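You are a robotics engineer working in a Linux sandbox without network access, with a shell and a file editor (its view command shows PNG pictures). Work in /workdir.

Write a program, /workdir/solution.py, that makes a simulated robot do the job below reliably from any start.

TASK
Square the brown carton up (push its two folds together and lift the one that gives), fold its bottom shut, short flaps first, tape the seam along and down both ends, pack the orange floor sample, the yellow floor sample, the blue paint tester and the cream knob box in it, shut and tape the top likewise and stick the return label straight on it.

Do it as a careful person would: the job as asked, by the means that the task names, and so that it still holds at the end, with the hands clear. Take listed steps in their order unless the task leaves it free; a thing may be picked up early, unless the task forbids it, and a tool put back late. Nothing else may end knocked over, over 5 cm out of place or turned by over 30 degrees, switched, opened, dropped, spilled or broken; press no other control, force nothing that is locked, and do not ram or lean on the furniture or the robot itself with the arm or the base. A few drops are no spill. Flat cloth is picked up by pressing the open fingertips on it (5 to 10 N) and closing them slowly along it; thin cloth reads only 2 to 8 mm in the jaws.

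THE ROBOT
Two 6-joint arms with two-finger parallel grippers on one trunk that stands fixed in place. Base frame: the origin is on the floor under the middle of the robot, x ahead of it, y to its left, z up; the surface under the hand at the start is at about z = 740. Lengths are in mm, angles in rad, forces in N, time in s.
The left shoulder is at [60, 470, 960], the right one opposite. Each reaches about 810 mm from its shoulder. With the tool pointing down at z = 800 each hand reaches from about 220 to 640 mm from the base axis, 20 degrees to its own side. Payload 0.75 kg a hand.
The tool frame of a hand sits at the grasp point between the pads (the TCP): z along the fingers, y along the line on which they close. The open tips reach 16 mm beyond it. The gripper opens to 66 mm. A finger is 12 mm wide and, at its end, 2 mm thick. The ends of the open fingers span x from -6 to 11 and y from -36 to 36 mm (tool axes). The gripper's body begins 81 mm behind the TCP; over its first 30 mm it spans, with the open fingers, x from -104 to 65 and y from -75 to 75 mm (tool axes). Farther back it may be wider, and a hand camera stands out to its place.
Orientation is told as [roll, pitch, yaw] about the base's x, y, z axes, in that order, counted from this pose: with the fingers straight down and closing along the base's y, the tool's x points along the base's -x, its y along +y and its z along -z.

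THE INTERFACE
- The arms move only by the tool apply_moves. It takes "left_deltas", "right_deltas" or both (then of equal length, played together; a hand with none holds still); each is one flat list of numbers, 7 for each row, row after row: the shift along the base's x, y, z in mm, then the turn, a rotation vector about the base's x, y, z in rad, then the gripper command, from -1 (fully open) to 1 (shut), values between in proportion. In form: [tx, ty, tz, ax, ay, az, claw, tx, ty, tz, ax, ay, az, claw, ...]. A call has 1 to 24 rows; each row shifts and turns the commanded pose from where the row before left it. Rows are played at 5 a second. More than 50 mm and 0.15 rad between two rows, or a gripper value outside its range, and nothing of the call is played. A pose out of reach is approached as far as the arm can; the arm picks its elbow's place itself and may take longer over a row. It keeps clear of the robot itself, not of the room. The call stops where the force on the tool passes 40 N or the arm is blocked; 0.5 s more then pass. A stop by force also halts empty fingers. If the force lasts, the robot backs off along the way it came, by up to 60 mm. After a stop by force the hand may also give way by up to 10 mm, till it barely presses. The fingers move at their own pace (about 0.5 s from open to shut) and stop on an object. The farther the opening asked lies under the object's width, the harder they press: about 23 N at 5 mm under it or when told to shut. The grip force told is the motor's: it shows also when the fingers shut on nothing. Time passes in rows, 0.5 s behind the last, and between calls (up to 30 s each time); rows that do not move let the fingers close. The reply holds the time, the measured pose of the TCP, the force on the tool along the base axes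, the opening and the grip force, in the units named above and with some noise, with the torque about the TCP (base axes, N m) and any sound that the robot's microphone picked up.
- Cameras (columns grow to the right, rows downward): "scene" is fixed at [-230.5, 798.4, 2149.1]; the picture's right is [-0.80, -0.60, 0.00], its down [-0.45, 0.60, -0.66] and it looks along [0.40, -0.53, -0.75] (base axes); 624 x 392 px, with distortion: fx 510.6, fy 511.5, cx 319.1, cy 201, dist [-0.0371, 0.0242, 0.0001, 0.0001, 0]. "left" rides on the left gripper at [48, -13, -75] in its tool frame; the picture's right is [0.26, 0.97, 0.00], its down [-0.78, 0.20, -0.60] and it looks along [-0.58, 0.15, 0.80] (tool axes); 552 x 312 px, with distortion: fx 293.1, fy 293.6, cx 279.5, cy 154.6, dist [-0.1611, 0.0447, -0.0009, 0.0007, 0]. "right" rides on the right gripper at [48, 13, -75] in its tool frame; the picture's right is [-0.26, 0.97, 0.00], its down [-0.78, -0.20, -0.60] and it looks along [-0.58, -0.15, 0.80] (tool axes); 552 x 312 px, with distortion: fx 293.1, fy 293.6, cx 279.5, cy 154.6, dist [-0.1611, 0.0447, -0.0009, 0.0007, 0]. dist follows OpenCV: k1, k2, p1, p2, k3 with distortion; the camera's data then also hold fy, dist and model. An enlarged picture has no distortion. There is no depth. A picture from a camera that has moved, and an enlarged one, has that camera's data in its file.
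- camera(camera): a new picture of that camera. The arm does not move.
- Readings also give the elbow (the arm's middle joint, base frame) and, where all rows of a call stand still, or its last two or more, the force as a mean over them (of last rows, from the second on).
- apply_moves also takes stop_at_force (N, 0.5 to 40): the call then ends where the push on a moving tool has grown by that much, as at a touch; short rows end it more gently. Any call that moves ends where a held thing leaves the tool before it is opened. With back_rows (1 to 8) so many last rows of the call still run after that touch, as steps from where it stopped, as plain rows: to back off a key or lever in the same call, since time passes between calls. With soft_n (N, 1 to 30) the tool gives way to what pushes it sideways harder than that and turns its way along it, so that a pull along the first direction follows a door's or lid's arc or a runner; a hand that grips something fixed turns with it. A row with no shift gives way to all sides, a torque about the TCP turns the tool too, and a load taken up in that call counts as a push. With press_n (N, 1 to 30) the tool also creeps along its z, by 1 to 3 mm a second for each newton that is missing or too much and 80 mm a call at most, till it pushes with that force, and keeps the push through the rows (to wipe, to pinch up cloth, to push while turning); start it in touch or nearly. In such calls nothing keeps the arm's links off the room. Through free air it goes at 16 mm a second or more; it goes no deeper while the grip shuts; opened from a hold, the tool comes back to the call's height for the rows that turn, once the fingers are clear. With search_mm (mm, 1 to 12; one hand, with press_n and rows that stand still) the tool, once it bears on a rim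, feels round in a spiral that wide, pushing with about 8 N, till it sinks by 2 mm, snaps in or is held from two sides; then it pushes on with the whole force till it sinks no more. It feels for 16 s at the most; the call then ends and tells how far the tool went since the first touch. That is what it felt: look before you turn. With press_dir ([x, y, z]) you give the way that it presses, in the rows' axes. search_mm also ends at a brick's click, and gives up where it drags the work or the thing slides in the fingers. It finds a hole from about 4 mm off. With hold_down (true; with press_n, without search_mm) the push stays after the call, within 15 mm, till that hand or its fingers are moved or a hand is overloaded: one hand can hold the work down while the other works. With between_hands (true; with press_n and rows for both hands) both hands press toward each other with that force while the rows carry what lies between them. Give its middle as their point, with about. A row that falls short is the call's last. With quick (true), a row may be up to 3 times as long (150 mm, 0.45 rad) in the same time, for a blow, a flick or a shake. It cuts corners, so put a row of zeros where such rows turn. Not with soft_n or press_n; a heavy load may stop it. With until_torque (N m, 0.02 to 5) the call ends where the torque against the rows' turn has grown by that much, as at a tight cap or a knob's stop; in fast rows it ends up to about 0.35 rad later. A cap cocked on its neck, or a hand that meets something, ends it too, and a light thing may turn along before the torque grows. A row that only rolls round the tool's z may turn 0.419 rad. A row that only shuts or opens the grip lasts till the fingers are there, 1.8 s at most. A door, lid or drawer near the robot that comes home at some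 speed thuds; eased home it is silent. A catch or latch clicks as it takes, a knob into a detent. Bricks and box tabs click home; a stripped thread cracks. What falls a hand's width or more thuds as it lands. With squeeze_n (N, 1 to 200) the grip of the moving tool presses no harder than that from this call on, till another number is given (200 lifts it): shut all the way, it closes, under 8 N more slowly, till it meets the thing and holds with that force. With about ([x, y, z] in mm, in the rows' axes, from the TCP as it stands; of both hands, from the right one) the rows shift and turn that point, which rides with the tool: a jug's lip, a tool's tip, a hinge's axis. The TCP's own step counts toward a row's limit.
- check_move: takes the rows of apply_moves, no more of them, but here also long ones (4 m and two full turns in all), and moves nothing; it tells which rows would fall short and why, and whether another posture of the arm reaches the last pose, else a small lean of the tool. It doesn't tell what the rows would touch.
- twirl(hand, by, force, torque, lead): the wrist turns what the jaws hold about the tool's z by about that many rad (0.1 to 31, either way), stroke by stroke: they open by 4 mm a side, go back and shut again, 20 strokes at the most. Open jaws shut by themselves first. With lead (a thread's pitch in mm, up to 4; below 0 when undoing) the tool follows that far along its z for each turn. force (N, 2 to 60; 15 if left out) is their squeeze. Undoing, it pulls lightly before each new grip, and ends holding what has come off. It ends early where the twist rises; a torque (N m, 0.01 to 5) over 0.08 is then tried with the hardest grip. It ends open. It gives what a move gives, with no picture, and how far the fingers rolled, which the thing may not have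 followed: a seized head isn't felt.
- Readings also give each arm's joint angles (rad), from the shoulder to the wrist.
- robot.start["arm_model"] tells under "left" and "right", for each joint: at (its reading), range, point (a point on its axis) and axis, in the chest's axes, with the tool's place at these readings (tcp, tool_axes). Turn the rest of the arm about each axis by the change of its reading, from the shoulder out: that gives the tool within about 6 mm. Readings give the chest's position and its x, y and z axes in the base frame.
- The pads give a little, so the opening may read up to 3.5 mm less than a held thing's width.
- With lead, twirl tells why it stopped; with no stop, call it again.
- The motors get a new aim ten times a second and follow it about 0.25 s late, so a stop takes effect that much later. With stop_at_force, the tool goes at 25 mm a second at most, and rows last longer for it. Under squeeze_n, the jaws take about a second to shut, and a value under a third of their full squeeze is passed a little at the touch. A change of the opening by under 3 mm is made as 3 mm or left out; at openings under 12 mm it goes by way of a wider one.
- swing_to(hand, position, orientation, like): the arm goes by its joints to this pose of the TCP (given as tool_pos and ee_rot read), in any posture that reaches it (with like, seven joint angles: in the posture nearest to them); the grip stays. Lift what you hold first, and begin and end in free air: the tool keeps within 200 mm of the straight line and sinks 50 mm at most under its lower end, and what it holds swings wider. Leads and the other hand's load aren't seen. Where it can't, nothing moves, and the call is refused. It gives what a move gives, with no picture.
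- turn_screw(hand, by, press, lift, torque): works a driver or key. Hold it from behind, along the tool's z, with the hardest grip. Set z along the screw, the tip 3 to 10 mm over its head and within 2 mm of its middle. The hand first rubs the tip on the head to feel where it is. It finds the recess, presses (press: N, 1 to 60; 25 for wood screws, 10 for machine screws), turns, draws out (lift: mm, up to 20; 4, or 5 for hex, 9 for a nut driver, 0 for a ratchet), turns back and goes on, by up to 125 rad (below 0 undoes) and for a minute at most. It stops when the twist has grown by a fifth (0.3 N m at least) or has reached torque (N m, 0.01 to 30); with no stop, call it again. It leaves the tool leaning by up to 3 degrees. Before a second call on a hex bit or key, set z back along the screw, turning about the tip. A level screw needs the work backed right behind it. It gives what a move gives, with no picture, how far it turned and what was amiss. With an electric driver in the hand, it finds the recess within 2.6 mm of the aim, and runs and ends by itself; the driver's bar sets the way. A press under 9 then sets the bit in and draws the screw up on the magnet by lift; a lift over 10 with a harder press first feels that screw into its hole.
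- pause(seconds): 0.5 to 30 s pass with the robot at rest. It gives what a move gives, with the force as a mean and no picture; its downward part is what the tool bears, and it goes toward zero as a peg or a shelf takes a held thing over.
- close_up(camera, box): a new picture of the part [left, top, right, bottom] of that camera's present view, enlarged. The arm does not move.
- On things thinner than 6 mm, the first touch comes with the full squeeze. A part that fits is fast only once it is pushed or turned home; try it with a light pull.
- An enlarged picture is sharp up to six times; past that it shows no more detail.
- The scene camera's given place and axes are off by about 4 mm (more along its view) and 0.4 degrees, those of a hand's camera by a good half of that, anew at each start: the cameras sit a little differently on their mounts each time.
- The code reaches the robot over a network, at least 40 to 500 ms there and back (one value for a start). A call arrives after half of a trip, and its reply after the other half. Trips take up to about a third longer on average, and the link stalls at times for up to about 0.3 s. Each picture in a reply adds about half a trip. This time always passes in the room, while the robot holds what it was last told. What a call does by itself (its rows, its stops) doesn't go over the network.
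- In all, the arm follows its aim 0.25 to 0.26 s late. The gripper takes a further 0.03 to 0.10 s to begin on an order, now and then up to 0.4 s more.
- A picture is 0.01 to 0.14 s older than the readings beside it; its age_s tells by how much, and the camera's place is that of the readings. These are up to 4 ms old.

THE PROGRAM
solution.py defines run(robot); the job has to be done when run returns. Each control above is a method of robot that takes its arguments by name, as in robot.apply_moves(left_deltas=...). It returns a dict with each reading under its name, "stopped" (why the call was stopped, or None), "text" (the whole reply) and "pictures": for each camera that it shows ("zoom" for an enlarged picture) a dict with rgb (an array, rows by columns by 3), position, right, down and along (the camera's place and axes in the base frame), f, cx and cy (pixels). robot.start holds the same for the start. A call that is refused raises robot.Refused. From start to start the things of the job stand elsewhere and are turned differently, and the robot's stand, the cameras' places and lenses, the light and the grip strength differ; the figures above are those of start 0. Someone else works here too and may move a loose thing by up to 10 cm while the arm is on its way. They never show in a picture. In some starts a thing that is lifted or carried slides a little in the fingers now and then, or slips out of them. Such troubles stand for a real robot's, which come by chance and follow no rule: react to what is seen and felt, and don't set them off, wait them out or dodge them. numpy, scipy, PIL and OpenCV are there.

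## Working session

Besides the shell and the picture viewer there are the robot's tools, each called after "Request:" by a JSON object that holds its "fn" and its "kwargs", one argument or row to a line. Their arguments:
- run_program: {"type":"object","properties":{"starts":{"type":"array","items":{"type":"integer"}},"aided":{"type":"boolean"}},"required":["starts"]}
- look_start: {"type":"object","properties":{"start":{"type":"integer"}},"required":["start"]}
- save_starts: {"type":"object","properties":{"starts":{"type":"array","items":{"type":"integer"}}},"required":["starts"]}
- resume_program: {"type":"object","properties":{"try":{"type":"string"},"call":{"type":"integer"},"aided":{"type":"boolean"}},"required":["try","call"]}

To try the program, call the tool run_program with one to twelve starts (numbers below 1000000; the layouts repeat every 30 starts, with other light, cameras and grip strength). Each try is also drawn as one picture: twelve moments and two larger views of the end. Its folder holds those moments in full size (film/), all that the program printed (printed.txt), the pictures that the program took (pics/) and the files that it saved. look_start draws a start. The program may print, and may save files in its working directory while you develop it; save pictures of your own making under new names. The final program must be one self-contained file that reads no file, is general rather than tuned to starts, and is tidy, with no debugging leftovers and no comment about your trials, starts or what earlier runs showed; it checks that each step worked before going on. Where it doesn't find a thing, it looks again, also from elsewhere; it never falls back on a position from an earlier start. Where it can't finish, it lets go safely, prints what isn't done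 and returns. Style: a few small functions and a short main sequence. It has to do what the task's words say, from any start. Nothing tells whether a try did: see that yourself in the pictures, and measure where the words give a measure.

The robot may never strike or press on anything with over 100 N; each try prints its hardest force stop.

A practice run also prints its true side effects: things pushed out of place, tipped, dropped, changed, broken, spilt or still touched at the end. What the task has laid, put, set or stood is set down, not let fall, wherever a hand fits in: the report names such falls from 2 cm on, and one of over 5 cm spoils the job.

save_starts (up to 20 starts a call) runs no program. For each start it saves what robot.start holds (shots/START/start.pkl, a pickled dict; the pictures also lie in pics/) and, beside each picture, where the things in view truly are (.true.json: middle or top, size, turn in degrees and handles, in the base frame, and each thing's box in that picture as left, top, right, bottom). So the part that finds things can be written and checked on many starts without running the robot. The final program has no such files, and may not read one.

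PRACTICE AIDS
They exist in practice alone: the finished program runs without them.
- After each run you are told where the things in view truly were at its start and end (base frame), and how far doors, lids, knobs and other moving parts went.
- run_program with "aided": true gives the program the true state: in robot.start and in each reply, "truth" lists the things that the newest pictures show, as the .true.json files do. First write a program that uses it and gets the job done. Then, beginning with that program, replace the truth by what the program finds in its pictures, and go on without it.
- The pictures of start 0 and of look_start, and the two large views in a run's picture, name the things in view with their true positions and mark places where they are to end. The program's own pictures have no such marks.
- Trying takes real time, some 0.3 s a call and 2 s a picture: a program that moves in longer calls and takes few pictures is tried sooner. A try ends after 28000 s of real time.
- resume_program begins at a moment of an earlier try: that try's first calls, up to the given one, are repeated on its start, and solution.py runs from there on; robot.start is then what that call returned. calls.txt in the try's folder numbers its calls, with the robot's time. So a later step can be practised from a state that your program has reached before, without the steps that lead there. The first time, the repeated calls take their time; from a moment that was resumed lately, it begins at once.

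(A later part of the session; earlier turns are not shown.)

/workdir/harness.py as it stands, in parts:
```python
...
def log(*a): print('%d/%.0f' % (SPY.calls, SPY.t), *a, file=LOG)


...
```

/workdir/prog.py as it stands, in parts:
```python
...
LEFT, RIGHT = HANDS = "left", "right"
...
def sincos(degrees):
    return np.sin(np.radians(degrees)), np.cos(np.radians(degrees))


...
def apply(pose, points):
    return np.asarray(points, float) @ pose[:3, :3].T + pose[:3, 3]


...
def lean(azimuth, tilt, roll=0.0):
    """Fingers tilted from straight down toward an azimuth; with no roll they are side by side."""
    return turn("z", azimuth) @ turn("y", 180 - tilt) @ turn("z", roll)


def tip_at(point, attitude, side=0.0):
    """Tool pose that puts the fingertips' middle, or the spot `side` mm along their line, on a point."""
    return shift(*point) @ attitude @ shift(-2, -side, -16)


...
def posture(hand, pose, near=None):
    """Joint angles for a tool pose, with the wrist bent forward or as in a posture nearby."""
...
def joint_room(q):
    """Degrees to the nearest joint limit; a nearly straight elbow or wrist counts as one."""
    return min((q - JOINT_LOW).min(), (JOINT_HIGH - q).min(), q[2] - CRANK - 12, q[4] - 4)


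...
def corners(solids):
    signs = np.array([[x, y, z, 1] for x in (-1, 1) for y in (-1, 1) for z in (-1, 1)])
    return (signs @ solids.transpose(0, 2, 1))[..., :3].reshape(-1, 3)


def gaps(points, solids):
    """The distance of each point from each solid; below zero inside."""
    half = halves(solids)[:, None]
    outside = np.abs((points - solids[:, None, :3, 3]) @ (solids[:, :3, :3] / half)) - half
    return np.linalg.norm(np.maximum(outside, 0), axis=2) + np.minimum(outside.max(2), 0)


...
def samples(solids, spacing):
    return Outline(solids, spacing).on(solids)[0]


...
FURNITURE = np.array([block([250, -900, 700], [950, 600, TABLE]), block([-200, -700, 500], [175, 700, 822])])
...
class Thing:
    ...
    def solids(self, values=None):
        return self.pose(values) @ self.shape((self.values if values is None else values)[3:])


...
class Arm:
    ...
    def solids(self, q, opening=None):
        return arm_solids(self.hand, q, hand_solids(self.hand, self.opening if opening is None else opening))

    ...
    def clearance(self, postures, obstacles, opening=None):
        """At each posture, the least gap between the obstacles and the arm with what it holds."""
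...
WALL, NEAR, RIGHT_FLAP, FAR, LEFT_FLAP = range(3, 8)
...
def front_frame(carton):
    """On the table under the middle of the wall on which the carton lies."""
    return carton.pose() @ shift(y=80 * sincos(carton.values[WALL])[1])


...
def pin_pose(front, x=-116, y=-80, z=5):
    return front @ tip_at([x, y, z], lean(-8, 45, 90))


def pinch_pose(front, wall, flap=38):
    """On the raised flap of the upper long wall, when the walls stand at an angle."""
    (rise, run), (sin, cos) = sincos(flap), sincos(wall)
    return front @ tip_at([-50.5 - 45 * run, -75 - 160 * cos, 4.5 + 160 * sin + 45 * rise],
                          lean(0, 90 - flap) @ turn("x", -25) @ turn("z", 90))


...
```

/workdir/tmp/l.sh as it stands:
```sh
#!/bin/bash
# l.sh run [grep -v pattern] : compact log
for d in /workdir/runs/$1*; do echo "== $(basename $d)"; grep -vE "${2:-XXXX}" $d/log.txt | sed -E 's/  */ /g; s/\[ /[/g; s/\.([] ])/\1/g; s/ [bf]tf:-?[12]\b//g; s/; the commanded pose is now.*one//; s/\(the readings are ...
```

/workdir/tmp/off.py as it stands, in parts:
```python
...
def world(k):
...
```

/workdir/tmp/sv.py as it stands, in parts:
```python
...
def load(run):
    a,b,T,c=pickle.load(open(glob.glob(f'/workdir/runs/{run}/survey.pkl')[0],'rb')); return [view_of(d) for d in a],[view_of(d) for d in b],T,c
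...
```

Request:
{"fn": "run_program", "kwargs": {
  "starts": [14,17,26,1],
  "aided": true
}}

```text
start 14: the program ran to its end; ended at 597 s after 217 calls; force stops 1, the hardest at 40 N; side effects: none; picture: runs/083_start14/film.png
truly, at the start (base frame, mm): brown carton middle [478.0, 70.0, 742.0], turned -90.0 degrees; orange floor sample middle [380.0, 326.0, 750.0], turned -67.0 degrees; brown carton inside top [433.0, 70.0, 823.0], turned -90.0 degrees; yellow floor sample middle [466.0, 275.0, 750.0], turned -92.0 degrees; blue paint tester middle [548.0, 285.0, 760.0], turned -141.0 degrees; cream knob box middle [728.0, 265.0, 759.0], turned -72.0 degrees; return label middle [698.0, -200.0, 815.0], turned -90.0 degrees; brown carton left bottom flap middle [391.0, 100.0, 748.0], turned to 0.0 degrees (shut 90.0, open 0.0); brown carton left wall middle [478.0, 100.0, 748.0], turned to 2.0 degrees (shut 90.0, open 0.0); brown carton front bottom flap middle [387.0, 70.0, 742.0], turned to 0.0 degrees (shut 90.0, open 0.0); brown carton back bottom flap middle [387.0, -90.0, 751.0], turned to 0.0 degrees (shut 90.0, open 0.0); brown carton right bottom flap middle [391.0, -120.0, 745.0], turned to -0.0 degrees (shut 90.0, open 0.0); brown carton left top flap middle [565.0, 100.0, 748.0], turned to 0.0 degrees (shut 90.0, open 0.0); brown carton front top flap middle [569.0, 70.0, 742.0], turned to 0.0 degrees (shut 90.0, open 0.0); brown carton back wall middle [478.0, -90.0, 751.0], turned to 178.0 degrees (shut 90.0, open 0.0); brown carton right wall middle [478.0, -120.0, 745.0], turned to 2.0 degrees (shut 90.0, open 0.0)
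truly, at the end (base frame, mm): brown carton middle [463.0, 112.0, 742.0], turned -104.0 degrees; orange floor sample middle [367.0, 371.0, 750.0], turned -1.0 degrees; brown carton inside top [420.0, 123.0, 823.0], turned -104.0 degrees; yellow floor sample middle [472.0, 291.0, 750.0], turned -95.0 degrees; blue paint tester middle [468.0, 378.0, 760.0], turned -139.0 degrees; cream knob box middle [604.0, 282.0, 759.0], turned -59.0 degrees; return label middle [698.0, -200.0, 815.0], turned -90.0 degrees; brown carton left bottom flap middle [400.0, 219.0, 821.0], turned to -1.2 degrees (shut 90.0, open 0.0); brown carton back bottom flap middle [372.0, 85.0, 924.0], turned to -40.0 degrees (shut 90.0, open 0.0); brown carton left wall middle [485.0, 197.0, 821.0], turned to 72.3 degrees (shut 90.0, open 0.0); red tape gun middle [502.0, -318.0, 769.0], turned 5.0 degrees; brown carton back wall middle [451.0, 65.0, 898.0], turned to 107.7 degrees (shut 90.0, open 0.0); brown carton front bottom flap middle [375.0, 135.0, 742.0], turned to 0.2 degrees (shut 90.0, open 0.0); brown carton left top flap middle [570.0, 176.0, 821.0], turned to -0.1 degrees (shut 90.0, open 0.0)
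truly, parts that move: brown carton left bottom flap turns from 90 (shut) to 0 (open) degrees: 0 at the start, -1.5 to 0.3 on the way, -1.2 at the end; brown carton left wall turns from 90 (shut) to 0 (open) degrees: 2 at the start, 2 to 129.3 on the way, 72.3 at the end; brown carton front bottom flap turns from 90 (shut) to 0 (open) degrees: 0 at the start, -0.3 to 0.2 on the way, 0.2 at the end; brown carton back bottom flap turns from 90 (shut) to 0 (open) degrees: 0 at the start, -80.3 to 0.4 on the way, -40 at the end; brown carton right bottom flap turns from 90 (shut) to 0 (open) degrees: -0 at the start, -14.6 to 1.1 on the way, 1.1 at the end; brown carton left top flap turns from 90 (shut) to 0 (open) degrees: 0 at the start, -0.1 to 0 on the way, -0.1 at the end; brown carton front top flap turns from 90 (shut) to 0 (open) degrees: 0 at the start, 0 to 1.3 on the way, 1.2 at the end; brown carton back wall turns from 90 (shut) to 0 (open) degrees: 178 at the start, 50.7 to 178 on the way, 107.7 at the end
STOP in fold the short bottom flaps the carton is not as expected

start 17: the program ran to its end; ended at 674 s after 313 calls; force stops 0; side effects: none; picture: runs/083_start17/film.png
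truly, at the start (base frame, mm): brown carton middle [366.0, 53.0, 742.0], turned -77.0 degrees; orange floor sample middle [329.0, 315.0, 750.0], turned -72.0 degrees; brown carton inside top [323.0, 42.0, 823.0], turned -77.0 degrees; yellow floor sample middle [472.0, 276.0, 750.0], turned -114.0 degrees; blue paint tester middle [608.0, 96.0, 760.0], turned 142.0 degrees; cream knob box middle [577.0, 232.0, 759.0], turned -31.0 degrees; return label middle [667.0, -182.0, 815.0], turned -90.0 degrees; brown carton back bottom flap middle [315.0, -124.0, 751.0], turned to 0.0 degrees (shut 90.0, open 0.0); brown carton back wall middle [403.0, -103.0, 751.0], turned to 178.0 degrees (shut 90.0, open 0.0); brown carton front bottom flap middle [277.0, 32.0, 742.0], turned to 0.0 degrees (shut 90.0, open 0.0); brown carton left bottom flap middle [274.0, 62.0, 748.0], turned to 0.0 degrees (shut 90.0, open 0.0); brown carton left top flap middle [444.0, 102.0, 748.0], turned to 0.0 degrees (shut 90.0, open 0.0); brown carton left wall middle [359.0, 82.0, 748.0], turned to 2.0 degrees (shut 90.0, open 0.0); brown carton back top flap middle [492.0, -81.0, 751.0], turned to 0.0 degrees (shut 90.0, open 0.0); brown carton front top flap middle [455.0, 74.0, 742.0], turned to 0.0 degrees (shut 90.0, open 0.0); red tape gun middle [435.0, -264.0, 769.0], turned -3.0 degrees
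truly, at the end (base frame, mm): brown carton middle [347.0, -100.0, 871.0], turned -40.0 degrees; orange floor sample middle [366.0, 374.0, 750.0], turned 1.0 degrees; brown carton inside top [400.0, -38.0, 916.0], turned -40.0 degrees; yellow floor sample middle [473.0, 281.0, 750.0], turned -113.0 degrees; blue paint tester middle [656.0, 376.0, 760.0], turned 141.0 degrees; cream knob box middle [547.0, 376.0, 759.0], turned 1.0 degrees; return label middle [667.0, -182.0, 815.0], turned -90.0 degrees; brown carton right wall middle [488.0, -112.0, 871.0], turned to 87.6 degrees (shut 90.0, open 0.0); brown carton right bottom flap middle [458.0, -85.0, 915.0], turned to 94.4 degrees (shut 90.0, open 0.0); red tape gun middle [491.0, -297.0, 789.0], turned 141.0 degrees; label feeder middle [693.0, -181.0, 777.0], turned -90.0 degrees; brown carton right top flap middle [487.0, -112.0, 784.0], turned to 0.3 degrees (shut 90.0, open 0.0); brown carton front bottom flap middle [368.0, -75.0, 946.0], turned to 53.3 degrees (shut 90.0, open 0.0); brown carton back bottom flap middle [436.0, -5.0, 946.0], turned to 53.4 degrees (shut 90.0, open 0.0); brown carton back wall middle [458.0, 20.0, 871.0], turned to 92.4 degrees (shut 90.0, open 0.0); brown carton front top flap middle [347.0, -101.0, 780.0], turned to -0.9 degrees (shut 90.0, open 0.0)
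truly, parts that move: brown carton back bottom flap turns from 90 (shut) to 0 (open) degrees: 0 at the start, -85.4 to 90.4 on the way, 53.4 at the end; brown carton back wall turns from 90 (shut) to 0 (open) degrees: 178 at the start, 45 to 178 on the way, 92.4 at the end; brown carton front bottom flap turns from 90 (shut) to 0 (open) degrees: 0 at the start, -1.5 to 90.4 on the way, 53.3 at the end; brown carton left bottom flap turns from 90 (shut) to 0 (open) degrees: 0 at the start, -13.3 to 166.8 on the way, 94.2 at the end; brown carton left top flap turns from 90 (shut) to 0 (open) degrees: 0 at the start, -0.1 to 0 on the way, -0.1 at the end; brown carton left wall turns from 90 (shut) to 0 (open) degrees: 2 at the start, 2 to 135 on the way, 87.6 at the end; brown carton back top flap turns from 90 (shut) to 0 (open) degrees: 0 at the start, -0.2 to 3.7 on the way, 1.2 at the end; brown carton front top flap turns from 90 (shut) to 0 (open) degrees: 0 at the start, -2.5 to 1.8 on the way, -0.9 at the end
STOP in shut and tape the bottom the right hand has no free way

start 26: the program ran to its end; ended at 723 s after 334 calls; force stops 0; side effects: tape gun is still touched; picture: runs/083_start26/film.png
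truly, at the start (base frame, mm): brown carton middle [398.0, 4.0, 742.0], turned -76.0 degrees; orange floor sample middle [325.0, 196.0, 750.0], turned -24.0 degrees; brown carton inside top [355.0, -7.0, 823.0], turned -76.0 degrees; yellow floor sample middle [510.0, 255.0, 750.0], turned -129.0 degrees; blue paint tester middle [353.0, 337.0, 760.0], turned -11.0 degrees; cream knob box middle [664.0, 241.0, 759.0], turned -152.0 degrees; return label middle [676.0, -276.0, 815.0], turned -86.0 degrees; brown carton left bottom flap middle [306.0, 13.0, 748.0], turned to 0.0 degrees (shut 90.0, open 0.0); brown carton front bottom flap middle [309.0, -18.0, 742.0], turned to 0.0 degrees (shut 90.0, open 0.0); brown carton left wall middle [391.0, 33.0, 748.0], turned to 2.0 degrees (shut 90.0, open 0.0); brown carton back bottom flap middle [347.0, -173.0, 751.0], turned to 0.0 degrees (shut 90.0, open 0.0); brown carton back wall middle [436.0, -151.0, 751.0], turned to 178.0 degrees (shut 90.0, open 0.0); brown carton left top flap middle [476.0, 54.0, 748.0], turned to 0.0 degrees (shut 90.0, open 0.0); brown carton front top flap middle [487.0, 26.0, 742.0], turned to 0.0 degrees (shut 90.0, open 0.0); brown carton back top flap middle [525.0, -130.0, 751.0], turned to 0.0 degrees (shut 90.0, open 0.0); red tape gun middle [453.0, -332.0, 769.0], turned 20.0 degrees
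truly, at the end (base frame, mm): brown carton middle [333.0, -137.0, 871.0], turned -49.0 degrees; orange floor sample middle [488.0, 289.0, 750.0], turned -1.0 degrees; brown carton inside top [394.0, -83.0, 916.0], turned -49.0 degrees; yellow floor sample middle [470.0, 364.0, 750.0], turned 179.0 degrees; blue paint tester middle [353.0, 337.0, 760.0], turned -11.0 degrees; cream knob box middle [611.0, 362.0, 759.0], turned 180.0 degrees; return label middle [676.0, -276.0, 815.0], turned -86.0 degrees; red tape gun middle [292.0, -23.0, 1054.0], turned -40.0 degrees; brown carton left bottom flap middle [348.0, -33.0, 915.0], turned to 94.5 degrees (shut 90.0, open 0.0); brown carton left wall middle [323.0, -2.0, 871.0], turned to 87.6 degrees (shut 90.0, open 0.0); brown carton front bottom flap middle [364.0, -110.0, 922.0], turned to 90.4 degrees (shut 90.0, open 0.0); brown carton back bottom flap middle [430.0, -61.0, 922.0], turned to 90.1 degrees (shut 90.0, open 0.0); brown carton left top flap middle [323.0, -1.0, 784.0], turned to -0.1 degrees (shut 90.0, open 0.0); brown carton back wall middle [460.0, -34.0, 871.0], turned to 92.4 degrees (shut 90.0, open 0.0); brown carton back top flap middle [460.0, -34.0, 780.0], turned to 0.9 degrees (shut 90.0, open 0.0)
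truly, parts that move: brown carton left bottom flap turns from 90 (shut) to 0 (open) degrees: 0 at the start, -14.9 to 167 on the way, 94.5 at the end; brown carton front bottom flap turns from 90 (shut) to 0 (open) degrees: 0 at the start, -1.4 to 90.4 on the way, 90.4 at the end; brown carton left wall turns from 90 (shut) to 0 (open) degrees: 2 at the start, 2 to 135 on the way, 87.6 at the end; brown carton back bottom flap turns from 90 (shut) to 0 (open) degrees: 0 at the start, -81.4 to 90.4 on the way, 90.1 at the end; brown carton back wall turns from 90 (shut) to 0 (open) degrees: 178 at the start, 45 to 178 on the way, 92.4 at the end; brown carton left top flap turns from 90 (shut) to 0 (open) degrees: 0 at the start, -0.2 to 0 on the way, -0.1 at the end; brown carton front top flap turns from 90 (shut) to 0 (open) degrees: 0 at the start, -3.4 to 1.9 on the way, 0.9 at the end; brown carton back top flap turns from 90 (shut) to 0 (open) degrees: 0 at the start, 0 to 5.3 on the way, 0.9 at the end
STOP in shut and tape the bottom the right hand has no free way

start 1: the program ran to its end; ended at 946 s after 397 calls; force stops 0; side effects: none; picture: runs/083_start1/film.png
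truly, at the start (base frame, mm): brown carton middle [428.0, -30.0, 742.0], turned -90.0 degrees; orange floor sample middle [305.0, 145.0, 750.0], turned 135.0 degrees; brown carton inside top [383.0, -30.0, 823.0], turned -90.0 degrees; yellow floor sample middle [416.0, 175.0, 750.0], turned -92.0 degrees; blue paint tester middle [616.0, -33.0, 760.0], turned -165.0 degrees; cream knob box middle [618.0, 197.0, 759.0], turned 0.0 degrees; return label middle [648.0, -300.0, 815.0], turned -90.0 degrees; brown carton left bottom flap middle [341.0, 0.0, 748.0], turned to 0.0 degrees (shut 90.0, open 0.0); brown carton left wall middle [428.0, 0.0, 748.0], turned to 2.0 degrees (shut 90.0, open 0.0); brown carton back bottom flap middle [337.0, -190.0, 751.0], turned to 0.0 degrees (shut 90.0, open 0.0); brown carton front bottom flap middle [337.0, -30.0, 742.0], turned to 0.0 degrees (shut 90.0, open 0.0); brown carton back wall middle [428.0, -190.0, 751.0], turned to 178.0 degrees (shut 90.0, open 0.0); brown carton left top flap middle [515.0, 0.0, 748.0], turned to 0.0 degrees (shut 90.0, open 0.0); brown carton back top flap middle [519.0, -190.0, 751.0], turned to 0.0 degrees (shut 90.0, open 0.0); brown carton front top flap middle [519.0, -30.0, 742.0], turned to 0.0 degrees (shut 90.0, open 0.0); red tape gun middle [452.0, -418.0, 769.0], turned 5.0 degrees
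truly, at the end (base frame, mm): brown carton middle [394.0, -250.0, 871.0], turned -43.0 degrees; orange floor sample middle [630.0, 363.0, 750.0], turned 180.0 degrees; brown carton inside top [449.0, -190.0, 916.0], turned -43.0 degrees; yellow floor sample middle [489.0, 365.0, 750.0], turned 180.0 degrees; blue paint tester middle [448.0, 275.0, 760.0], turned -169.0 degrees; cream knob box middle [348.0, 367.0, 759.0], turned 0.0 degrees; return label middle [648.0, -300.0, 815.0], turned -90.0 degrees; brown carton front bottom flap middle [421.0, -220.0, 922.0], turned to 90.5 degrees (shut 90.0, open 0.0); brown carton left bottom flap middle [398.0, -145.0, 915.0], turned to 94.7 degrees (shut 90.0, open 0.0); brown carton back bottom flap middle [482.0, -164.0, 922.0], turned to 90.3 degrees (shut 90.0, open 0.0); brown carton front top flap middle [394.0, -249.0, 780.0], turned to 1.0 degrees (shut 90.0, open 0.0); brown carton left wall middle [369.0, -116.0, 871.0], turned to 87.6 degrees (shut 90.0, open 0.0); red tape gun middle [358.0, 164.0, 769.0], turned 98.0 degrees; brown carton back wall middle [509.0, -134.0, 871.0], turned to 92.4 degrees (shut 90.0, open 0.0); brown carton right top flap middle [534.0, -268.0, 784.0], turned to 0.3 degrees (shut 90.0, open 0.0); brown carton left top flap middle [369.0, -116.0, 784.0], turned to -0.1 degrees (shut 90.0, open 0.0)
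truly, parts that move: brown carton left bottom flap turns from 90 (shut) to 0 (open) degrees: 0 at the start, -13.4 to 166.9 on the way, 94.7 at the end; brown carton left wall turns from 90 (shut) to 0 (open) degrees: 2 at the start, 2 to 135 on the way, 87.6 at the end; brown carton back bottom flap turns from 90 (shut) to 0 (open) degrees: 0 at the start, -78.3 to 90.4 on the way, 90.3 at the end; brown carton front bottom flap turns from 90 (shut) to 0 (open) degrees: 0 at the start, -1.5 to 90.5 on the way, 90.5 at the end; brown carton back wall turns from 90 (shut) to 0 (open) degrees: 178 at the start, 45 to 178 on the way, 92.4 at the end; brown carton left top flap turns from 90 (shut) to 0 (open) degrees: 0 at the start, -0.1 to 0 on the way, -0.1 at the end; brown carton back top flap turns from 90 (shut) to 0 (open) degrees: 0 at the start, 0 to 4.7 on the way, 1.2 at the end; brown carton front top flap turns from 90 (shut) to 0 (open) degrees: 0 at the start, -2 to 4.8 on the way, 1 at the end
STOP in shut and tape the bottom the right hand has no free way
```

```bash
cd /workdir; tmp/l.sh 083_start14 'search|is_there|pick_up|^ |Traceback|set_down|release' | sed -n '/checkpoint 2/,$p' | head -30;  for s in 17 26 1; do W=150 tmp/l.sh "083_start$s/../083_start$s/." 'search|^ |Traceback|set_down|release' | sed -n '/checkpoint 5/,$p' | head -42; done
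```

```text
100/266 == checkpoint 2 after lay the goods ready
104/274 watch_carton fit 0.98 [478 -13 -1 2 0 0 0 0] | [478 70 742] -90.0/0 lw:2
114/295 slide l err[2 -0 -3] w0 r err[2 -0 -1] w0 | [465 63 742] -89.0/0 lw:2
118/304 watch_carton fit 0.99 [465 -20 0 2 0 0 0 0] | [465 63 742] -89.0/0 lw:2
136/346 raise_flap l err[-2 3 -9] w66 r err[-5 -2 -11] w24 | [456 52 742] -88.0/0 bbf:-41 lw:2
140/356 watch_carton fit 0.96 [459 -30 2 2 0 0 -40 0] | [456 52 742] -88.0/0 bbf:-41 lw:2
154/402 ~ left hand out of reach, approached as far as the arm can: row 1 (row 1: the arm would meet the other arm; short by 8.0 mm and 0.017 rad) ['square_up:1630', 'lift_wall:1010']
155/404 ~ right hand out of reach, approached as far as the arm can: row 5 (row 5: the arm would meet the other arm; short by 5.0 mm and 0.0 rad) ['square_up:1630', 'lift_wall:1011']
160/422 lift_wall l err[10 -317 -135] w0 r err[3 -23 27] w50 | [449 76 742] -88.0/0 bbf:-36 lw:83 rbf:1
166/444 watch_carton fit 0.81 [454 80 -14 93 0 0 -38 0] | [458 107 742] -104.0/0 bbf:-40 lbf:-2 lw:83 rbf:1
167/447 == checkpoint 3 after square the carton
172/468 ~ right hand out of reach, approached as far as the arm can: row 1 (row 1: the arm would meet the robot's body; short by 23.0 mm and 0.052 rad) ['stand:1634', 'stand_up:1034']
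172/468 stand_up TROUBLE a move was stopped (out of reach)
176/475 ~ right hand out of reach, approached as far as the arm can: row 1 (row 1: the arm would meet the robot's body; short by 4.0 mm and 0.0 rad) ['stand:1634', 'let_go:1570']
182/495 let_go
186/502 watch_carton fit 0.81 [452 79 -15 95 1 -0 -39 -2] | [458 107 742] -104.0/0 bbf:-40 lbf:-2 lw:83 rbf:1
187/506 == checkpoint 4 after stand it up
191/522 !! stopped in row 24 (right hand): the force on the tool passed its limit at 40 N ; the commanded pose is now the m ['shut_short_flaps:1639', 'fold_short_flaps:1104']
191/522 fold_short_flaps TROUBLE a move was stopped (stopped in row 24 (right hand): the force on the tool passed its limit at 40 N )
199/543 let_go
209/566 watch_carton fit 0.55 [452 79 -15 95 1 -0 -39 -2] | [463 112 742] -104.0/0 bbf:-40 lbf:-1 lw:72 rbf:1
209/566 STOP in fold the short bottom flaps Trouble('the carton is not as expected') 
217/596 let_gogrep: /workdir/runs/083_start17/../083_start17/.*/log.txt: No such file or directory
grep: /workdir/runs/083_start26/../083_start26/.*/log.txt: No such file or directory
grep: /workdir/runs/083_start1/../083_start1/.*/log.txt: No such file or directory
```

```bash
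cd /workdir; cat > tmp/l.sh <<'E'
#!/bin/bash
# l.sh run [from-regex [grep -v pattern]] : compact log
f=/workdir/runs/$1/log.txt; echo "== $1"; sed -n "/${2:-.}/,\$p" $f | grep -vE "${3:-search|is_there|pick_up|^ |Traceback|set_down|release}" | sed -E 's/  */ /g; s/\[ /[/g; s/\.([] ])/\1/g; s/ [bf]tf:-?[12]\b//g; s/; the commanded pose is now.*one//; s/\(the readings are from after the stop\)//; s/out of reach, approached as far as the arm can: row [0-9]+/OOR/' | cut -c1-${W:-160}
E
cat > tmp/tr.sh <<'E'
#!/bin/bash
# tr.sh run from to : per-move trace
awk -v a=$2 -v b=$3 '$1>=a && $1<=b' /workdir/runs/$1/trace.txt | sed -E 's/  */ /g; s/\[ /[/g; s/\.([] ])/\1/g; s/ [bf]tf:-?[12]\b//g; '"s/'//g" | cut -c1-${W:-230}
E
chmod +x tmp/*.sh; for s in 17 26 1; do tmp/l.sh 083_start$s 'checkpoint 5' | head -34; done;  tmp/tr.sh 083_start14 141 160
```

```text
== 083_start17
213/478 == checkpoint 5 after fold the short bottom flaps
229/509 watch_carton fit 0.55 [390 -52 53 90 2 97 -36 96] | [339 -109 869] -39.0/81 bbf:61 fbf:38 lbf:95 lw:88 rbf:95
229/509 fold_long_flaps TROUBLE the carton slipped from the fingers
237/531 let_go
247/548 watch_carton fit 0.56 [390 -52 53 90 2 97 -36 96] | [342 -133 871] -56.0/90 bbf:23 fbf:38 lbf:94 lw:88 rbf:94
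252/563 watch_carton fit 0.91 [407 -93 33 90 39 97 23 96] | [342 -133 871] -56.0/90 bbf:23 fbf:38 lbf:94 lw:88 rbf:94
266/592 watch_carton fit 0.80 [393 -57 51 90 36 97 66 96] | [342 -112 872] -38.0/89 bbf:68 fbf:36 lbf:94 lw:88 rbf:94
272/604 fold_long_flaps l err[-2 -1 -1] w66 r err[4 -4 2] w28 | [357 -110 871] -40.0/90 bbf:90 fbf:88 lbf:94 lw:88 rbf:94
276/612 watch_carton fit 0.92 [406 -53 49 90 90 97 90 96] | [357 -109 871] -40.0/90 bbf:90 fbf:90 lbf:94 lw:88 rbf:94
296/644 measure_gun fit 0.66 [-108 -27 28] [-0 -60 -0]
298/649 ~ right hand OOR (row 1: the arm is stretched; short by 41.0 mm and 0.07 rad) ['start_tape:1450', 'settle:654']
302/657 !! stopped in row 12 (right hand): the arm was blocked ['put_gun_back:1419', 'travel:695']
302/657 put_gun_back TROUBLE a move was stopped (stopped in row 12 (right hand): the arm was blocked)
303/658 roll [-137 -149] read [-74 -143 -131] [0 1 -7]
305/660 ~ right hand OOR (row 2: the arm is stretched; short by 6.0 mm and 0.017 rad) ['seal:1663', 'let_go:1573']
306/665 let_go
308/668 watch_carton TROUBLE the right hand has no free way
308/668 STOP in shut and tape the bottom Trouble('the right hand has no free way') 
311/670 put_gun_back TROUBLE the right hand has no free way
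312/671 ~ right hand OOR (row 1: the arm is stretched; short by 26.0 mm and 0.052 rad) ['let_go:1570']
313/674 let_go
== 083_start26
217/469 == checkpoint 5 after fold the short bottom flaps
233/498 watch_carton fit 0.61 [386 -82 47 88 1 95 -33 95] | [318 -142 871] -45.0/86 bbf:64 fbf:35 lbf:95 lw:88 rbf:94
233/498 fold_long_flaps TROUBLE the carton slipped from the fingers
241/520 let_go
252/544 watch_carton fit 0.60 [386 -82 47 88 1 95 -33 95] | [304 -150 871] -61.0/90 bbf:26 fbf:35 lbf:95 lw:88 rbf:94
258/565 watch_carton fit 0.90 [387 -106 30 88 36 95 27 95] | [304 -150 871] -61.0/90 bbf:26 fbf:35 lbf:95 lw:88 rbf:94
271/594 watch_carton fit 0.80 [397 -89 47 88 31 95 70 95] | [320 -141 871] -45.0/88 bbf:67 fbf:36 lbf:95 lw:88 rbf:94
277/604 fold_long_flaps l err[-6 -0 -1] w65 r err[3 -3 3] w28 | [338 -134 871] -48.0/90 bbf:90 fbf:87 ftf:-3 lbf:94 lw:88 rbf:94
280/610 watch_carton fit 0.91 [409 -77 41 88 90 95 90 95] | [338 -134 871] -48.0/90 bbf:90 fbf:88 ftf:-3 lbf:94 lw:88 rbf:94
298/640 measure_gun fit 0.54 [-108 -27 29] [0 -61 -0]
302/648 roll [-125 -32] read [-2 -120 -39] [-2 -4 -8]
303/649 roll [-125 -10] read [-2 -120 -18] [-4 -2 -8] rip
304/651 roll [-125 14] read [-0 -120 3] [7 -12 -5] rip
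305/654 roll [-124 29] read [-2 -119 18] [3 -2 -6]
306/659 roll [-102 40] read [-1 -92 32] [10 -3 1]
307/661 roll [-102 19] read [-2 -105 19] [7 -3 13] rip
308/666 roll [15 19] read [-2 12 19] [-6 -3 6] rip, rip, rip
311/675 roll [85 19] read [-3 81 19] [-6 -4 7] rip, rip, rip
314/681 ~ right hand OOR (row 8: the arm is stretched; short by 6.0 mm and 0.017 rad) ['run_tape:1474', 'roll:1437']
314/681 roll [106 19] read [-3 97 17] [-2 -3 8]
316/687 roll [134 7] read [-40 62 3] [-0 -0 6]
316/687 run_tape TROUBLE the roller left its track
319/692 put_gun_back TROUBLE the right hand has no free way
320/695 roll [63 3] read [-37 48 5] [10 11 3]
323/704 let_go
326/710 watch_carton TROUBLE the right hand has no free way
326/710 STOP in shut and tape the bottom Trouble('the right hand has no free way') 
329/713 put_gun_back TROUBLE the right hand has no free way
330/714 ~ right hand OOR (row 1: the arm is stretched; short by 19.0 mm and 0.017 rad) ['let_go:1570']
330/714 roll [72 33] read [-72 75 44] [-3 -5 -2]
332/716 ~ right hand OOR (row 1: the arm is stretched; short by 5.0 mm and 0.017 rad) ['let_go:1573']
334/723 let_go
== 083_start1
270/643 == checkpoint 5 after fold the short bottom flaps
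286/676 watch_carton fit 0.79 [382 -84 45 90 32 95 51 96] | [315 -143 871] -44.0/88 bbf:66 fbf:35 lbf:95 lw:88 rbf:94
291/690 fold_long_flaps TROUBLE the long flaps did not shut
300/712 let_go
311/738 watch_carton fit 0.73 [382 -84 45 90 90 95 90 96] | [337 -80 871] -73.0/90 bbf:33 fbf:35 lbf:95 lw:88 rbf:94
317/761 watch_carton fit 0.90 [426 -59 18 90 34 95 34 96] | [337 -80 871] -73.0/90 bbf:33 fbf:35 lbf:95 lw:88 rbf:94
333/797 watch_carton fit 0.75 [386 -79 42 90 34 95 50 96] | [317 -130 871] -48.0/87 bbf:66 fbf:36 ftf:4 lbf:95 lw:88 rbf:94
339/811 fold_long_flaps l err[-2 3 -0] w65 r err[-1 -2 3] w28 | [322 -126 871] -50.0/90 bbf:90 fbf:89 lbf:95 lw:88 rbf:94
343/819 watch_carton fit 0.85 [394 -74 39 90 90 95 90 96] | [322 -126 871] -50.0/90 bbf:90 fbf:90 lbf:95 lw:88 rbf:94
361/855 measure_gun fit 0.64 [-106 -27 32] [-0 -48 -0]
365/864 roll [-125 -32] read [-0 -124 -37] [6 -14 -4] rip
366/866 roll [-125 -10] read [-1 -117 -16] [0 -5 -8]
367/868 roll [-125 14] read [-1 -118 7] [2 -5 -8] rip
368/871 roll [-124 29] read [1 -120 27] [3 -2 -5]
369/876 roll [-102 31] read [-2 -91 27] [0 -0 -7]
370/879 roll [-102 19] read [-3 -100 19] [5 -2 10] rip
371/884 roll [15 19] read [-3 12 20] [-5 -3 7] rip, rip, rip
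374/894 roll [85 19] read [-2 78 20] [-5 -4 7] rip, rip
377/900 roll [106 19] read [-5 100 18] [-7 -6 2]
378/903 ~ right hand OOR (row 9: the arm is stretched; short by 7.0 mm and 0.017 rad) ['run_tape:1475', 'roll:1437']
379/904 roll [134 7] read [-3 105 18] [5 4 3]
379/904 run_tape TROUBLE the roller left its track
382/910 put_gun_back TROUBLE the right hand has no free way
383/912 ~ right hand OOR (row 4: the arm is stretched; short by 7.0 mm and 0.017 rad) ['seal:1663', 'let_go:1570']
383/912 roll [104 19] read [5 114 28] [-3 -2 -4]
384/914 ~ heard: snap, thud ['let_go:1571', 'grip:661']
385/916 ~ right hand OOR (row 2: the arm is stretched; short by 11.0 mm and 0.017 rad) ['seal:1663', 'let_go:1573']
386/921 let_go
389/928 watch_carton TROUBLE the right hand has no free way
389/928 STOP in shut and tape the bottom Trouble('the right hand has no free way') 
392/931 put_gun_back TROUBLE the right hand has no free way
393/932 ~ right hand OOR (row 1: the arm is stretched; short by 29.0 mm and 0.07 rad) ['let_go:1570']
397/946 let_go
141 [lift_wall:1002, travel:695] l err[-5 3 -2] w0.0 F[-2 6 2] q[-77 47 81 57 51 -16] | [456 52 742] -88.0/0 bbf:-41 lw:2
142 [lift_wall:1003, settle:654] l err[5 2 -1] w0.0 F[-2 7 2] q[-74 52 77 60 49 -19] | [456 52 742] -88.0/0 bbf:-41 lw:2
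143 [lift_wall:1003, settle:654] l err[1 -1 -1] w0.0 F[-2 6 3] q[-75 52 77 60 49 -20] | [456 52 742] -88.0/0 bbf:-41 lw:2
144 [lift_wall:1003, settle:654] l err[1 -0 -1] w0.0 F[0 2 1] q[-75 52 77 60 49 -20] | [456 52 742] -88.0/0 bbf:-41 lw:2
145 [square_up:1630, lift_wall:1004] l err[-2 4 -2] w0.0 F[-2 8 15] q[-75 53 77 59 50 -19] | [456 52 742] -88.0/0 bbf:-41 lw:2
148 [lift_wall:1005, travel:695] r err[-2 1 2] w39.9 F[-1 -2 3] q[53 19 150 -154 44 -80] | [456 52 742] -87.0/0 bbf:-41 lw:2
149 [lift_wall:1006, settle:654] r err[-0 0 -0] w39.9 F[-3 -2 2] q[48 29 141 -162 47 -75] | [456 52 742] -87.0/0 bbf:-41 lw:2
150 [lift_wall:1007, grip:661] r err[0 1 -0] w2.6 F[-4 -4 4] q[48 29 141 -162 47 -76] | [456 52 742] -87.0/0 bbf:-36 lw:2
152 [square_up:1630, lift_wall:1008] r err[-1 2 -1] w2.5 F[-4 -8 4] q[70 30 92 -78 31 -154] | [457 53 742] -87.0/0 bbf:-36 lw:120 rbf:-15
153 [square_up:1630, lift_wall:1009] l err[-6 3 -7] w0.0 F[2 -6 -4] q[-77 52 78 59 52 -19] | [457 53 742] -87.0/0 bbf:-36 lw:121 rbf:1
154 [square_up:1630, lift_wall:1010] l err[10 -317 -138] w0.0 F[3 -7 -4] q[-76 50 82 61 50 -21] | [457 53 742] -87.0/0 bbf:-36 lw:121 rbf:1
155 [square_up:1630, lift_wall:1011] r err[-1 -22 29] w2.5 F[-2 -5 3] q[71 34 87 -77 32 -154] | [457 53 742] -87.0/0 bbf:-36 lw:129 rbf:1
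157 [square_up:1630, lift_wall:1013] r err[3 -24 19] w2.5 F[2 6 -3] q[66 17 105 -76 28 -158] | [450 75 750] -87.0/3 bbf:-36 lw:129 rbf:1
158 [lift_wall:1014, grip:661] r err[3 -24 19] w50.3 F[-1 -1 -1] q[66 17 105 -76 28 -158] | [449 76 742] -88.0/0 bbf:-36 lw:83 rbf:1
159 [square_up:1630, lift_wall:1015] r err[3 -23 27] w50.3 F[2 5 -2] q[72 4 113 -69 35 -163] | [449 76 742] -88.0/0 bbf:-36 lw:83 rbf:1
```

```bash
cd /workdir; tmp/tr.sh 083_start1 276 291 | sed -E 's/ q\[[^]]*\]//g; s/shut_and_tape:[0-9]+, //'; echo; tmp/tr.sh 083_start1 326 339 | sed -E 's/ q\[[^]]*\]//g; s/shut_and_tape:[0-9]+, //'; echo; tmp/tr.sh 083_start17 221 229 | sed -E 's/ q\[[^]]*\]//g; s/shut_and_tape:[0-9]+, //'
```

```text
276 [fold_long_flaps:1143, settle:654] l err[0 -2 1] w49.4 F[-2 1 -0] r err[-1 0 -1] w50.0 F[-2 0 1] | [306 -46 871] -92.0/90 bbf:-36 lbf:95 lw:90 rbf:94
277 [fold_long_flaps:1144, grip:661] l err[-0 -2 1] w2.4 F[-1 -1 2] r err[-0 -1 -3] w2.5 F[-8 -3 1] | [308 -47 871] -92.0/90 bbf:-33 fbf:1 lbf:95 lw:90 rbf:94
279 [fold_long_flaps:1145] l err[-6 -0 1] w2.5 F[-1 -1 5] r err[1 -2 1] w2.5 F[0 2 1] | [315 -141 871] -44.0/88 bbf:36 fbf:65 lbf:95 lw:88 rbf:94
280 [fold_long_flaps:1147] l err[-4 -1 0] w2.6 F[-1 0 -0] r err[2 -2 5] w2.8 F[2 2 3] | [316 -143 871] -44.0/88 bbf:65 fbf:37 lbf:95 lw:88 rbf:94
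281 [fold_long_flaps:1149, grip:661] l err[-1 0 0] w23.5 F[0 -0 -2] | [316 -143 871] -44.0/88 bbf:65 fbf:35 lbf:95 lw:88 rbf:94
282 [fold_long_flaps:1150] l err[0 1 -5] w23.5 F[0 -0 -3] | [315 -143 871] -44.0/88 bbf:65 fbf:35 lbf:95 lw:88 rbf:94
283 [fold_long_flaps:1152, travel:695] l err[1 -1 0] w66.0 F[-2 8 -3] | [315 -143 871] -44.0/88 bbf:66 fbf:35 lbf:95 lw:88 rbf:94
287 [fold_long_flaps:1157] l err[1 3 2] w66.0 F[-0 -0 2] | [315 -144 871] -44.0/88 bbf:66 fbf:35 lbf:95 lw:88 rbf:94
288 [fold_long_flaps:1158] l err[-16 -10 4] w65.6 F[-3 -6 9] | [316 -140 873] -48.0/90 bbf:68 fbf:37 lbf:95 lw:88 rbf:94
289 [fold_long_flaps:1161] r err[4 -5 0] w27.7 F[1 -1 -3] | [325 -131 871] -53.0/90 bbf:53 fbf:38 lbf:95 lw:92 rbf:94
290 [fold_long_flaps:1162] r err[2 -5 2] w27.5 F[-7 -1 1] | [328 -128 871] -60.0/90 bbf:34 fbf:36 lbf:95 lw:88 rbf:94
291 [fold_long_flaps:1164, press_shut:1170] l err[-11 7 -29] w66.0 F[-1 -3 8] | [336 -116 871] -63.0/90 bbf:36 fbf:35 lbf:126 lw:88 rbf:94

326 [fold_long_flaps:1145] l err[-4 2 0] w2.5 F[-0 -3 4] r err[-5 3 0] w2.5 F[-7 -2 -0] | [312 -136 872] -45.0/90 bbf:39 fbf:64 lbf:95 lw:88 rbf:94
327 [fold_long_flaps:1147] l err[5 4 -5] w4.8 F[5 -6 -5] r err[1 4 35] w9.7 F[1 0 25] | [317 -135 873] -45.0/82 bbf:44 fbf:53 lbf:95 lw:88 rbf:94
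328 [fold_long_flaps:1149, grip:661] l err[1 2 -4] w23.8 F[2 -3 -2] | [317 -130 871] -48.0/86 bbf:66 fbf:36 lbf:95 lw:88 rbf:94
329 [fold_long_flaps:1150] l err[1 3 -3] w23.8 F[0 -0 -3] | [317 -130 871] -48.0/87 bbf:66 fbf:36 lbf:95 lw:88 rbf:94
330 [fold_long_flaps:1152, travel:695] l err[-0 -1 -1] w65.9 F[-3 8 -2] | [317 -130 871] -48.0/87 bbf:66 fbf:36 lbf:95 lw:88 rbf:94
334 [fold_long_flaps:1157] l err[-0 1 -3] w65.9 F[1 -4 1] | [317 -131 871] -48.0/87 bbf:66 fbf:36 ftf:5 lbf:95 lw:88 rbf:94
335 [fold_long_flaps:1158] l err[-3 -1 5] w66.0 F[-0 -4 8] | [317 -130 871] -48.0/88 bbf:67 fbf:54 ftf:5 lbf:95 lw:88 rbf:94
336 [fold_long_flaps:1161] r err[-0 -2 -1] w27.5 F[-0 -0 -4] | [319 -129 871] -50.0/90 bbf:65 fbf:54 ftf:5 lbf:95 lw:88 rbf:94
337 [fold_long_flaps:1162] r err[-1 -2 3] w27.5 F[-7 -2 2] | [320 -128 871] -50.0/90 bbf:65 fbf:54 ftf:5 lbf:95 lw:88 rbf:94
338 [fold_long_flaps:1164, press_shut:1170] l err[-2 3 -0] w65.0 F[1 -4 20] | [322 -126 871] -50.0/90 bbf:90 fbf:89 lbf:95 lw:88 rbf:94

222 [fold_long_flaps:1145] l err[-6 -3 -1] w2.5 F[0 -3 3] r err[2 -3 16] w2.5 F[-8 -2 -1] | [343 -109 870] -37.0/81 bbf:31 fbf:72 lbf:95 lw:88 rbf:95
223 [fold_long_flaps:1147] l err[-6 -3 -3] w2.5 F[-1 1 -3] r err[1 -5 19] w2.5 F[3 3 5] | [340 -109 870] -38.0/80 bbf:61 fbf:44 lbf:95 lw:88 rbf:95
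224 [fold_long_flaps:1149, grip:661] l err[-3 -1 -3] w24.5 F[-1 1 -3] | [340 -110 869] -38.0/81 bbf:61 fbf:38 lbf:95 lw:88 rbf:95
225 [fold_long_flaps:1150] l err[1 1 -5] w24.5 F[-1 -0 -4] | [339 -109 869] -39.0/81 bbf:61 fbf:38 lbf:95 lw:88 rbf:95
226 [fold_long_flaps:1152, travel:695] l err[-0 -2 1] w65.5 F[-2 8 -2] | [339 -109 869] -39.0/81 bbf:61 fbf:38 lbf:95 lw:88 rbf:95
```

```bash
cd /workdir; for a in "1 279 280" "1 324 327" "17 220 223" "26 225 227"; do W=400 tmp/tr.sh 083_start$a | sed -E 's/\[(shut|fold)[^]]*\]//; s/lbf.*//'; echo; done; sed -n '325,329p' runs/083_start1/calls.txt; ls runs/083_start1/pics | tail -5;  ls runs/083_start1/film
```

```text
279  l err[-6 -0 1] w2.5 F[-1 -1 5] q[-55 23 109 -124 36 69] r err[1 -2 1] w2.5 F[0 2 1] q[22 41 67 65 84 29] | [315 -141 871] -44.0/88 bbf:36 fbf:65 
280  l err[-4 -1 0] w2.6 F[-1 0 -0] q[-65 18 99 -27 11 -13] r err[2 -2 5] w2.8 F[2 2 3] q[19 38 86 84 80 -16] | [316 -143 871] -44.0/88 bbf:65 fbf:37 

324  l err[0 -2 -0] w2.4 F[4 -4 2] q[-43 23 91 -64 51 51] r err[-0 1 0] w2.5 F[-1 0 -0] q[22 27 89 72 57 36] | [338 -81 872] -73.0/90 bbf:33 fbf:35 
326  l err[-4 2 0] w2.5 F[-0 -3 4] q[-55 24 110 -126 37 70] r err[-5 3 0] w2.5 F[-7 -2 -0] q[23 40 68 65 83 28] | [312 -136 872] -45.0/90 bbf:39 fbf:64 
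327  l err[5 4 -5] w4.8 F[5 -6 -5] q[-64 18 100 -37 10 -8] r err[1 4 35] w9.7 F[1 0 25] q[20 36 86 86 81 -13] | [317 -135 873] -45.0/82 bbf:44 fbf:53 

220  l err[1 -2 2] w2.2 F[-1 1 0] q[-48 10 104 -49 41 73] r err[-1 1 -5] w2.5 F[1 1 0] q[19 44 61 62 86 117] | [310 -39 873] -90.0/90 bbf:-36 fbf:1 
222  l err[-6 -3 -1] w2.5 F[0 -3 3] q[-56 20 115 -138 34 80] r err[2 -3 16] w2.5 F[-8 -2 -1] q[25 51 46 65 92 36] | [343 -109 870] -37.0/81 bbf:31 fbf:72 
223  l err[-6 -3 -3] w2.5 F[-1 1 -3] q[-66 16 103 -2 8 -41] r err[1 -5 19] w2.5 F[3 3 5] q[22 45 72 82 84 -10] | [340 -109 870] -38.0/80 bbf:61 fbf:44 

226  l err[-5 1 -0] w2.6 F[0 -1 5] q[-55 24 110 -126 36 70] r err[0 -1 10] w2.6 F[1 1 2] q[22 40 67 66 85 29] | [317 -140 871] -45.0/86 bbf:34 fbf:67 
227  l err[-3 0 -1] w2.4 F[1 -2 1] q[-65 18 99 -33 11 -7] r err[0 -3 12] w2.6 F[0 1 3] q[19 38 86 84 80 -16] | [318 -142 871] -45.0/86 bbf:63 fbf:39 

325 786.8 s apply_moves
326 787.7 s apply_moves
327 790.0 s apply_moves
328 792.2 s apply_moves
329 794.0 s apply_moves
410_right.png
439_left.json
439_left.png
440_zoom.json
440_zoom.png
00_0s.png
01_43s.png
02_70s.png
03_117s.png
04_158s.png
05_236s.png
06_297s.png
07_416s.png
08_515s.png
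09_712s.png
10_836s.png
11_946s.png
```

```bash
cd /workdir/tmp; cat > t31.py <<'E'
from off import *
r,cell=world(14); c=cell.carton; c.values[:3]=459,-30,2; front=front_frame(c); L,R=cell.arms; L.opening=0; R.opening=3
names=['f']*12+['rail','body','d405','d405b','cam','fore','upper']
def gap(PL,PR):
    ql,qr=posture(LEFT,PL),posture(RIGHT,PR); a,b=L.solids(ql),R.solids(qr)
    G=np.array([gaps(samples(s[None],8),b).min(1) for s in a]); i,j=np.unravel_index(G.argmin(),G.shape)
    return '%.0f %s-%s plat%.0f'%(G.min(),names[i],names[j],L.clearance([ql],FURNITURE[1:])[0])
for w in (110,120,130):
    print(w,[gap(pin_pose(front,*p),pinch_pose(front,w)) for p in ((-116,-80,5),(-128,-80,17),(-130,-60,18),(-130,-20,19),(-130,20,22),(-130,60,25),(-130,120,30),(-130,180,35))])
print(posture(LEFT,pin_pose(front)).round(),posture(RIGHT,pinch_pose(front,120)).round(), pinch_pose(front,120)[:3].round(2), pin_pose(front)[:3].round(2))
E
python3 t31.py; cd ..; grep -l "meet the other arm" runs/*/log.txt; grep -h "meet the" runs/0[0-7]*/printed.txt | cut -c1-300 | sort | uniq | head -5; python3 -c "
import pickle; print(pickle.load(open('runs/083_start14/ckpt_2.pkl','rb'))['cell']['errors'].round(1))"
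```

```text
110 ['19 fore-rail plat28', '20 fore-rail plat16', '24 rail-rail plat13', '27 body-rail plat12', '44 d405-rail plat10', '45 d405-rail plat9', '76 d405-rail plat7', '129 d405-rail plat5']
120 ['11 body-rail plat28', '11 body-rail plat16', '14 body-rail plat13', '18 body-rail plat12', '21 body-rail plat10', '33 d405-rail plat9', '50 d405-rail plat7', '102 d405-rail plat5']
130 ['1 body-rail plat28', '2 body-rail plat16', '1 body-rail plat13', '4 rail-rail plat12', '4 body-rail plat10', '18 rail-f plat9', '26 d405-rail plat7', '76 d405-rail plat5']
[-75.  54.  76.  60.  50. -20.] [  69.   30.   93.  -77.   31. -154.] [[ -0.4   0.6   0.7 359.7]
 [  0.9   0.    0.5  43. ]
 [  0.3   0.8  -0.6 919.2]] [[  0.1   0.7   0.7 331.6]
 [  1.   -0.1  -0.1 -34.9]
 [ -0.    0.7  -0.7 756.3]]
runs/083_start14/log.txt
!! t115 None ["left hand out of reach, approached as far as the arm can: row 2 (row 2: the arm would meet the robot's body; short by 3.0 mm and 0.0 rad)", "right hand out of reach, approached as far as the arm can: row 2 (row 2: the arm would meet the robot's body; short by 3.0 mm and 0.0 rad)"]
!! t37 None ["left hand out of reach, approached as far as the arm can: row 2 (row 2: the arm would meet the robot's body; short by 5.0 mm and 0.0 rad)"]
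!! t39 None ["left hand out of reach, approached as far as the arm can: row 1 (row 1: the arm would meet the robot's body; short by 16.0 mm and 0.052 rad)"]
SHORT ["left hand out of reach, approached as far as the arm can: row 1 (row 1: the arm would meet the robot's body; short by 4.0 mm and 0.0 rad)"]
SHORT ["left hand out of reach, approached as far as the arm can: row 1 (row 1: the arm would meet the robot's body; short by 5.0 mm and 0.0 rad)"]
[[-1.9  0.3 -0.6  3.7 -0.6 -2.1]
 [-0.3  0.4 -0.5 -0.2  1.2  0.5]
 [-2.   1.5 -0.9 -0.2  0.1  0.1]
 [-1.8 -1.1  1.8 -0.  -0.   0. ]
 [-3.2  7.3  2.1  0.1  0.4  0.6]]
```

```bash
cd /workdir/tmp; cat > t32.py <<'E'
from off import *
r,cell=world(14); c=cell.carton; c.values[:3]=456,-25,0; front=front_frame(c); L,R=cell.arms; L.opening=0; R.opening=3
names=['f']*12+['rail','body','d405','d405b','cam','fore','upper']
def pin(az,t,ro,x=-116,y=-80,z=5): return front@tip_at([x,y,z],lean(az,t,ro))
def gap(PL,PR): return L.clearance([posture(LEFT,PL)],R.solids(posture(RIGHT,PR)))[0]
def cart(P,w):
    v=c.values.copy(); v[3]=w; v[FAR]=-38; v[:2]=apply(front,[0,-80*sincos(w)[1],0])[:2]; S=c.solids(v); S=np.delete(S,1,0)
    return L.clearance([posture(LEFT,P)],S)[0]
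def plat(P):
    G=np.array([gaps(samples(s[None],8),FURNITURE[1:]).min() for s in L.solids(posture(LEFT,P))]); return G.min(),names[G.argmin()]
W=((-116,-80,5),(-128,-80,17),(-130,-60,18),(-130,-20,19),(-130,20,22),(-130,60,25),(-130,120,30),(-130,180,35))
for az,t,ro in [(-8,45,90),(-8,50,90),(-8,55,90),(-25,45,90),(-25,52,90),(-40,50,90),(-40,58,90),(-8,45,70),(-8,50,110),(-25,52,70),(10,50,90)]:
    P=pin(az,t,ro)
    print(az,t,ro,'arm',[round(min(gap(pin(az,t,ro,*p),pinch_pose(front,w)) for p in W)) for w in (90,112,120)],'R0 %.0f'%min(gap(P,pinch_pose(front,w)) for w in range(2,90,12)),'plat %.0f %s'%min(plat(pin(az,t,ro,*p)) for p in W),'%.0f'%plat(P)[0],
      'cart',[round(cart(P,w)) for w in (2,15,30,60,90,112,120)],'table %.0f'%(corners(L.solids(posture(LEFT,P))[12:13])[:,2].min()-740),'jr %.0f'%joint_room(posture(LEFT,P)))
E
python3 t32.py
```

```text
-8 45 90 arm [33, 14, 12] R0 35 plat 9 rail 23 cart [-1, 5, 18, 32, 8, -1, -1] table 21 jr 13
-8 50 90 arm [46, 20, 13] R0 49 plat 7 rail 10 cart [-1, 10, 28, 33, 9, -1, -1] table 10 jr 11
-8 55 90 arm [45, 19, 9] R0 57 plat -3 body -3 cart [-1, 16, 30, 34, 12, -1, -1] table -1 jr 10
-25 45 90 arm [44, 21, 10] R0 54 plat 12 rail 15 cart [-1, 0, 11, 27, 10, -1, -1] table 21 jr 18
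-25 52 90 arm [49, 20, 10] R0 68 plat -1 d405 -1 cart [-1, 7, 19, 30, 14, -1, 0] table 6 jr 16
-40 50 90 arm [53, 20, 10] R0 72 plat -1 d405 -1 cart [0, 0, 0, 25, 12, -1, -1] table 10 jr 20
-40 58 90 arm [58, 29, 15] R0 77 plat -13 d405 -13 cart [-1, 7, 7, 29, 15, -1, -1] table -7 jr 17
-8 45 70 arm [22, 10, 2] R0 25 plat 11 rail 21 cart [-1, 3, 11, 27, 21, 0, -1] table 18 jr 13
-8 50 110 arm [43, 20, 12] R0 61 plat -12 d405 -2 cart [-1, 8, 28, 23, -1, -1, -1] table 4 jr 11
-25 52 70 arm [51, 26, 12] R0 51 plat 8 rail 13 cart [-1, 7, 3, 35, 27, -1, -1] table 3 jr 16
10 50 90 arm [43, 23, 14] R0 11 plat 9 rail 10 cart [-1, 9, 25, 30, 5, -1, -1] table 10 jr 3
```

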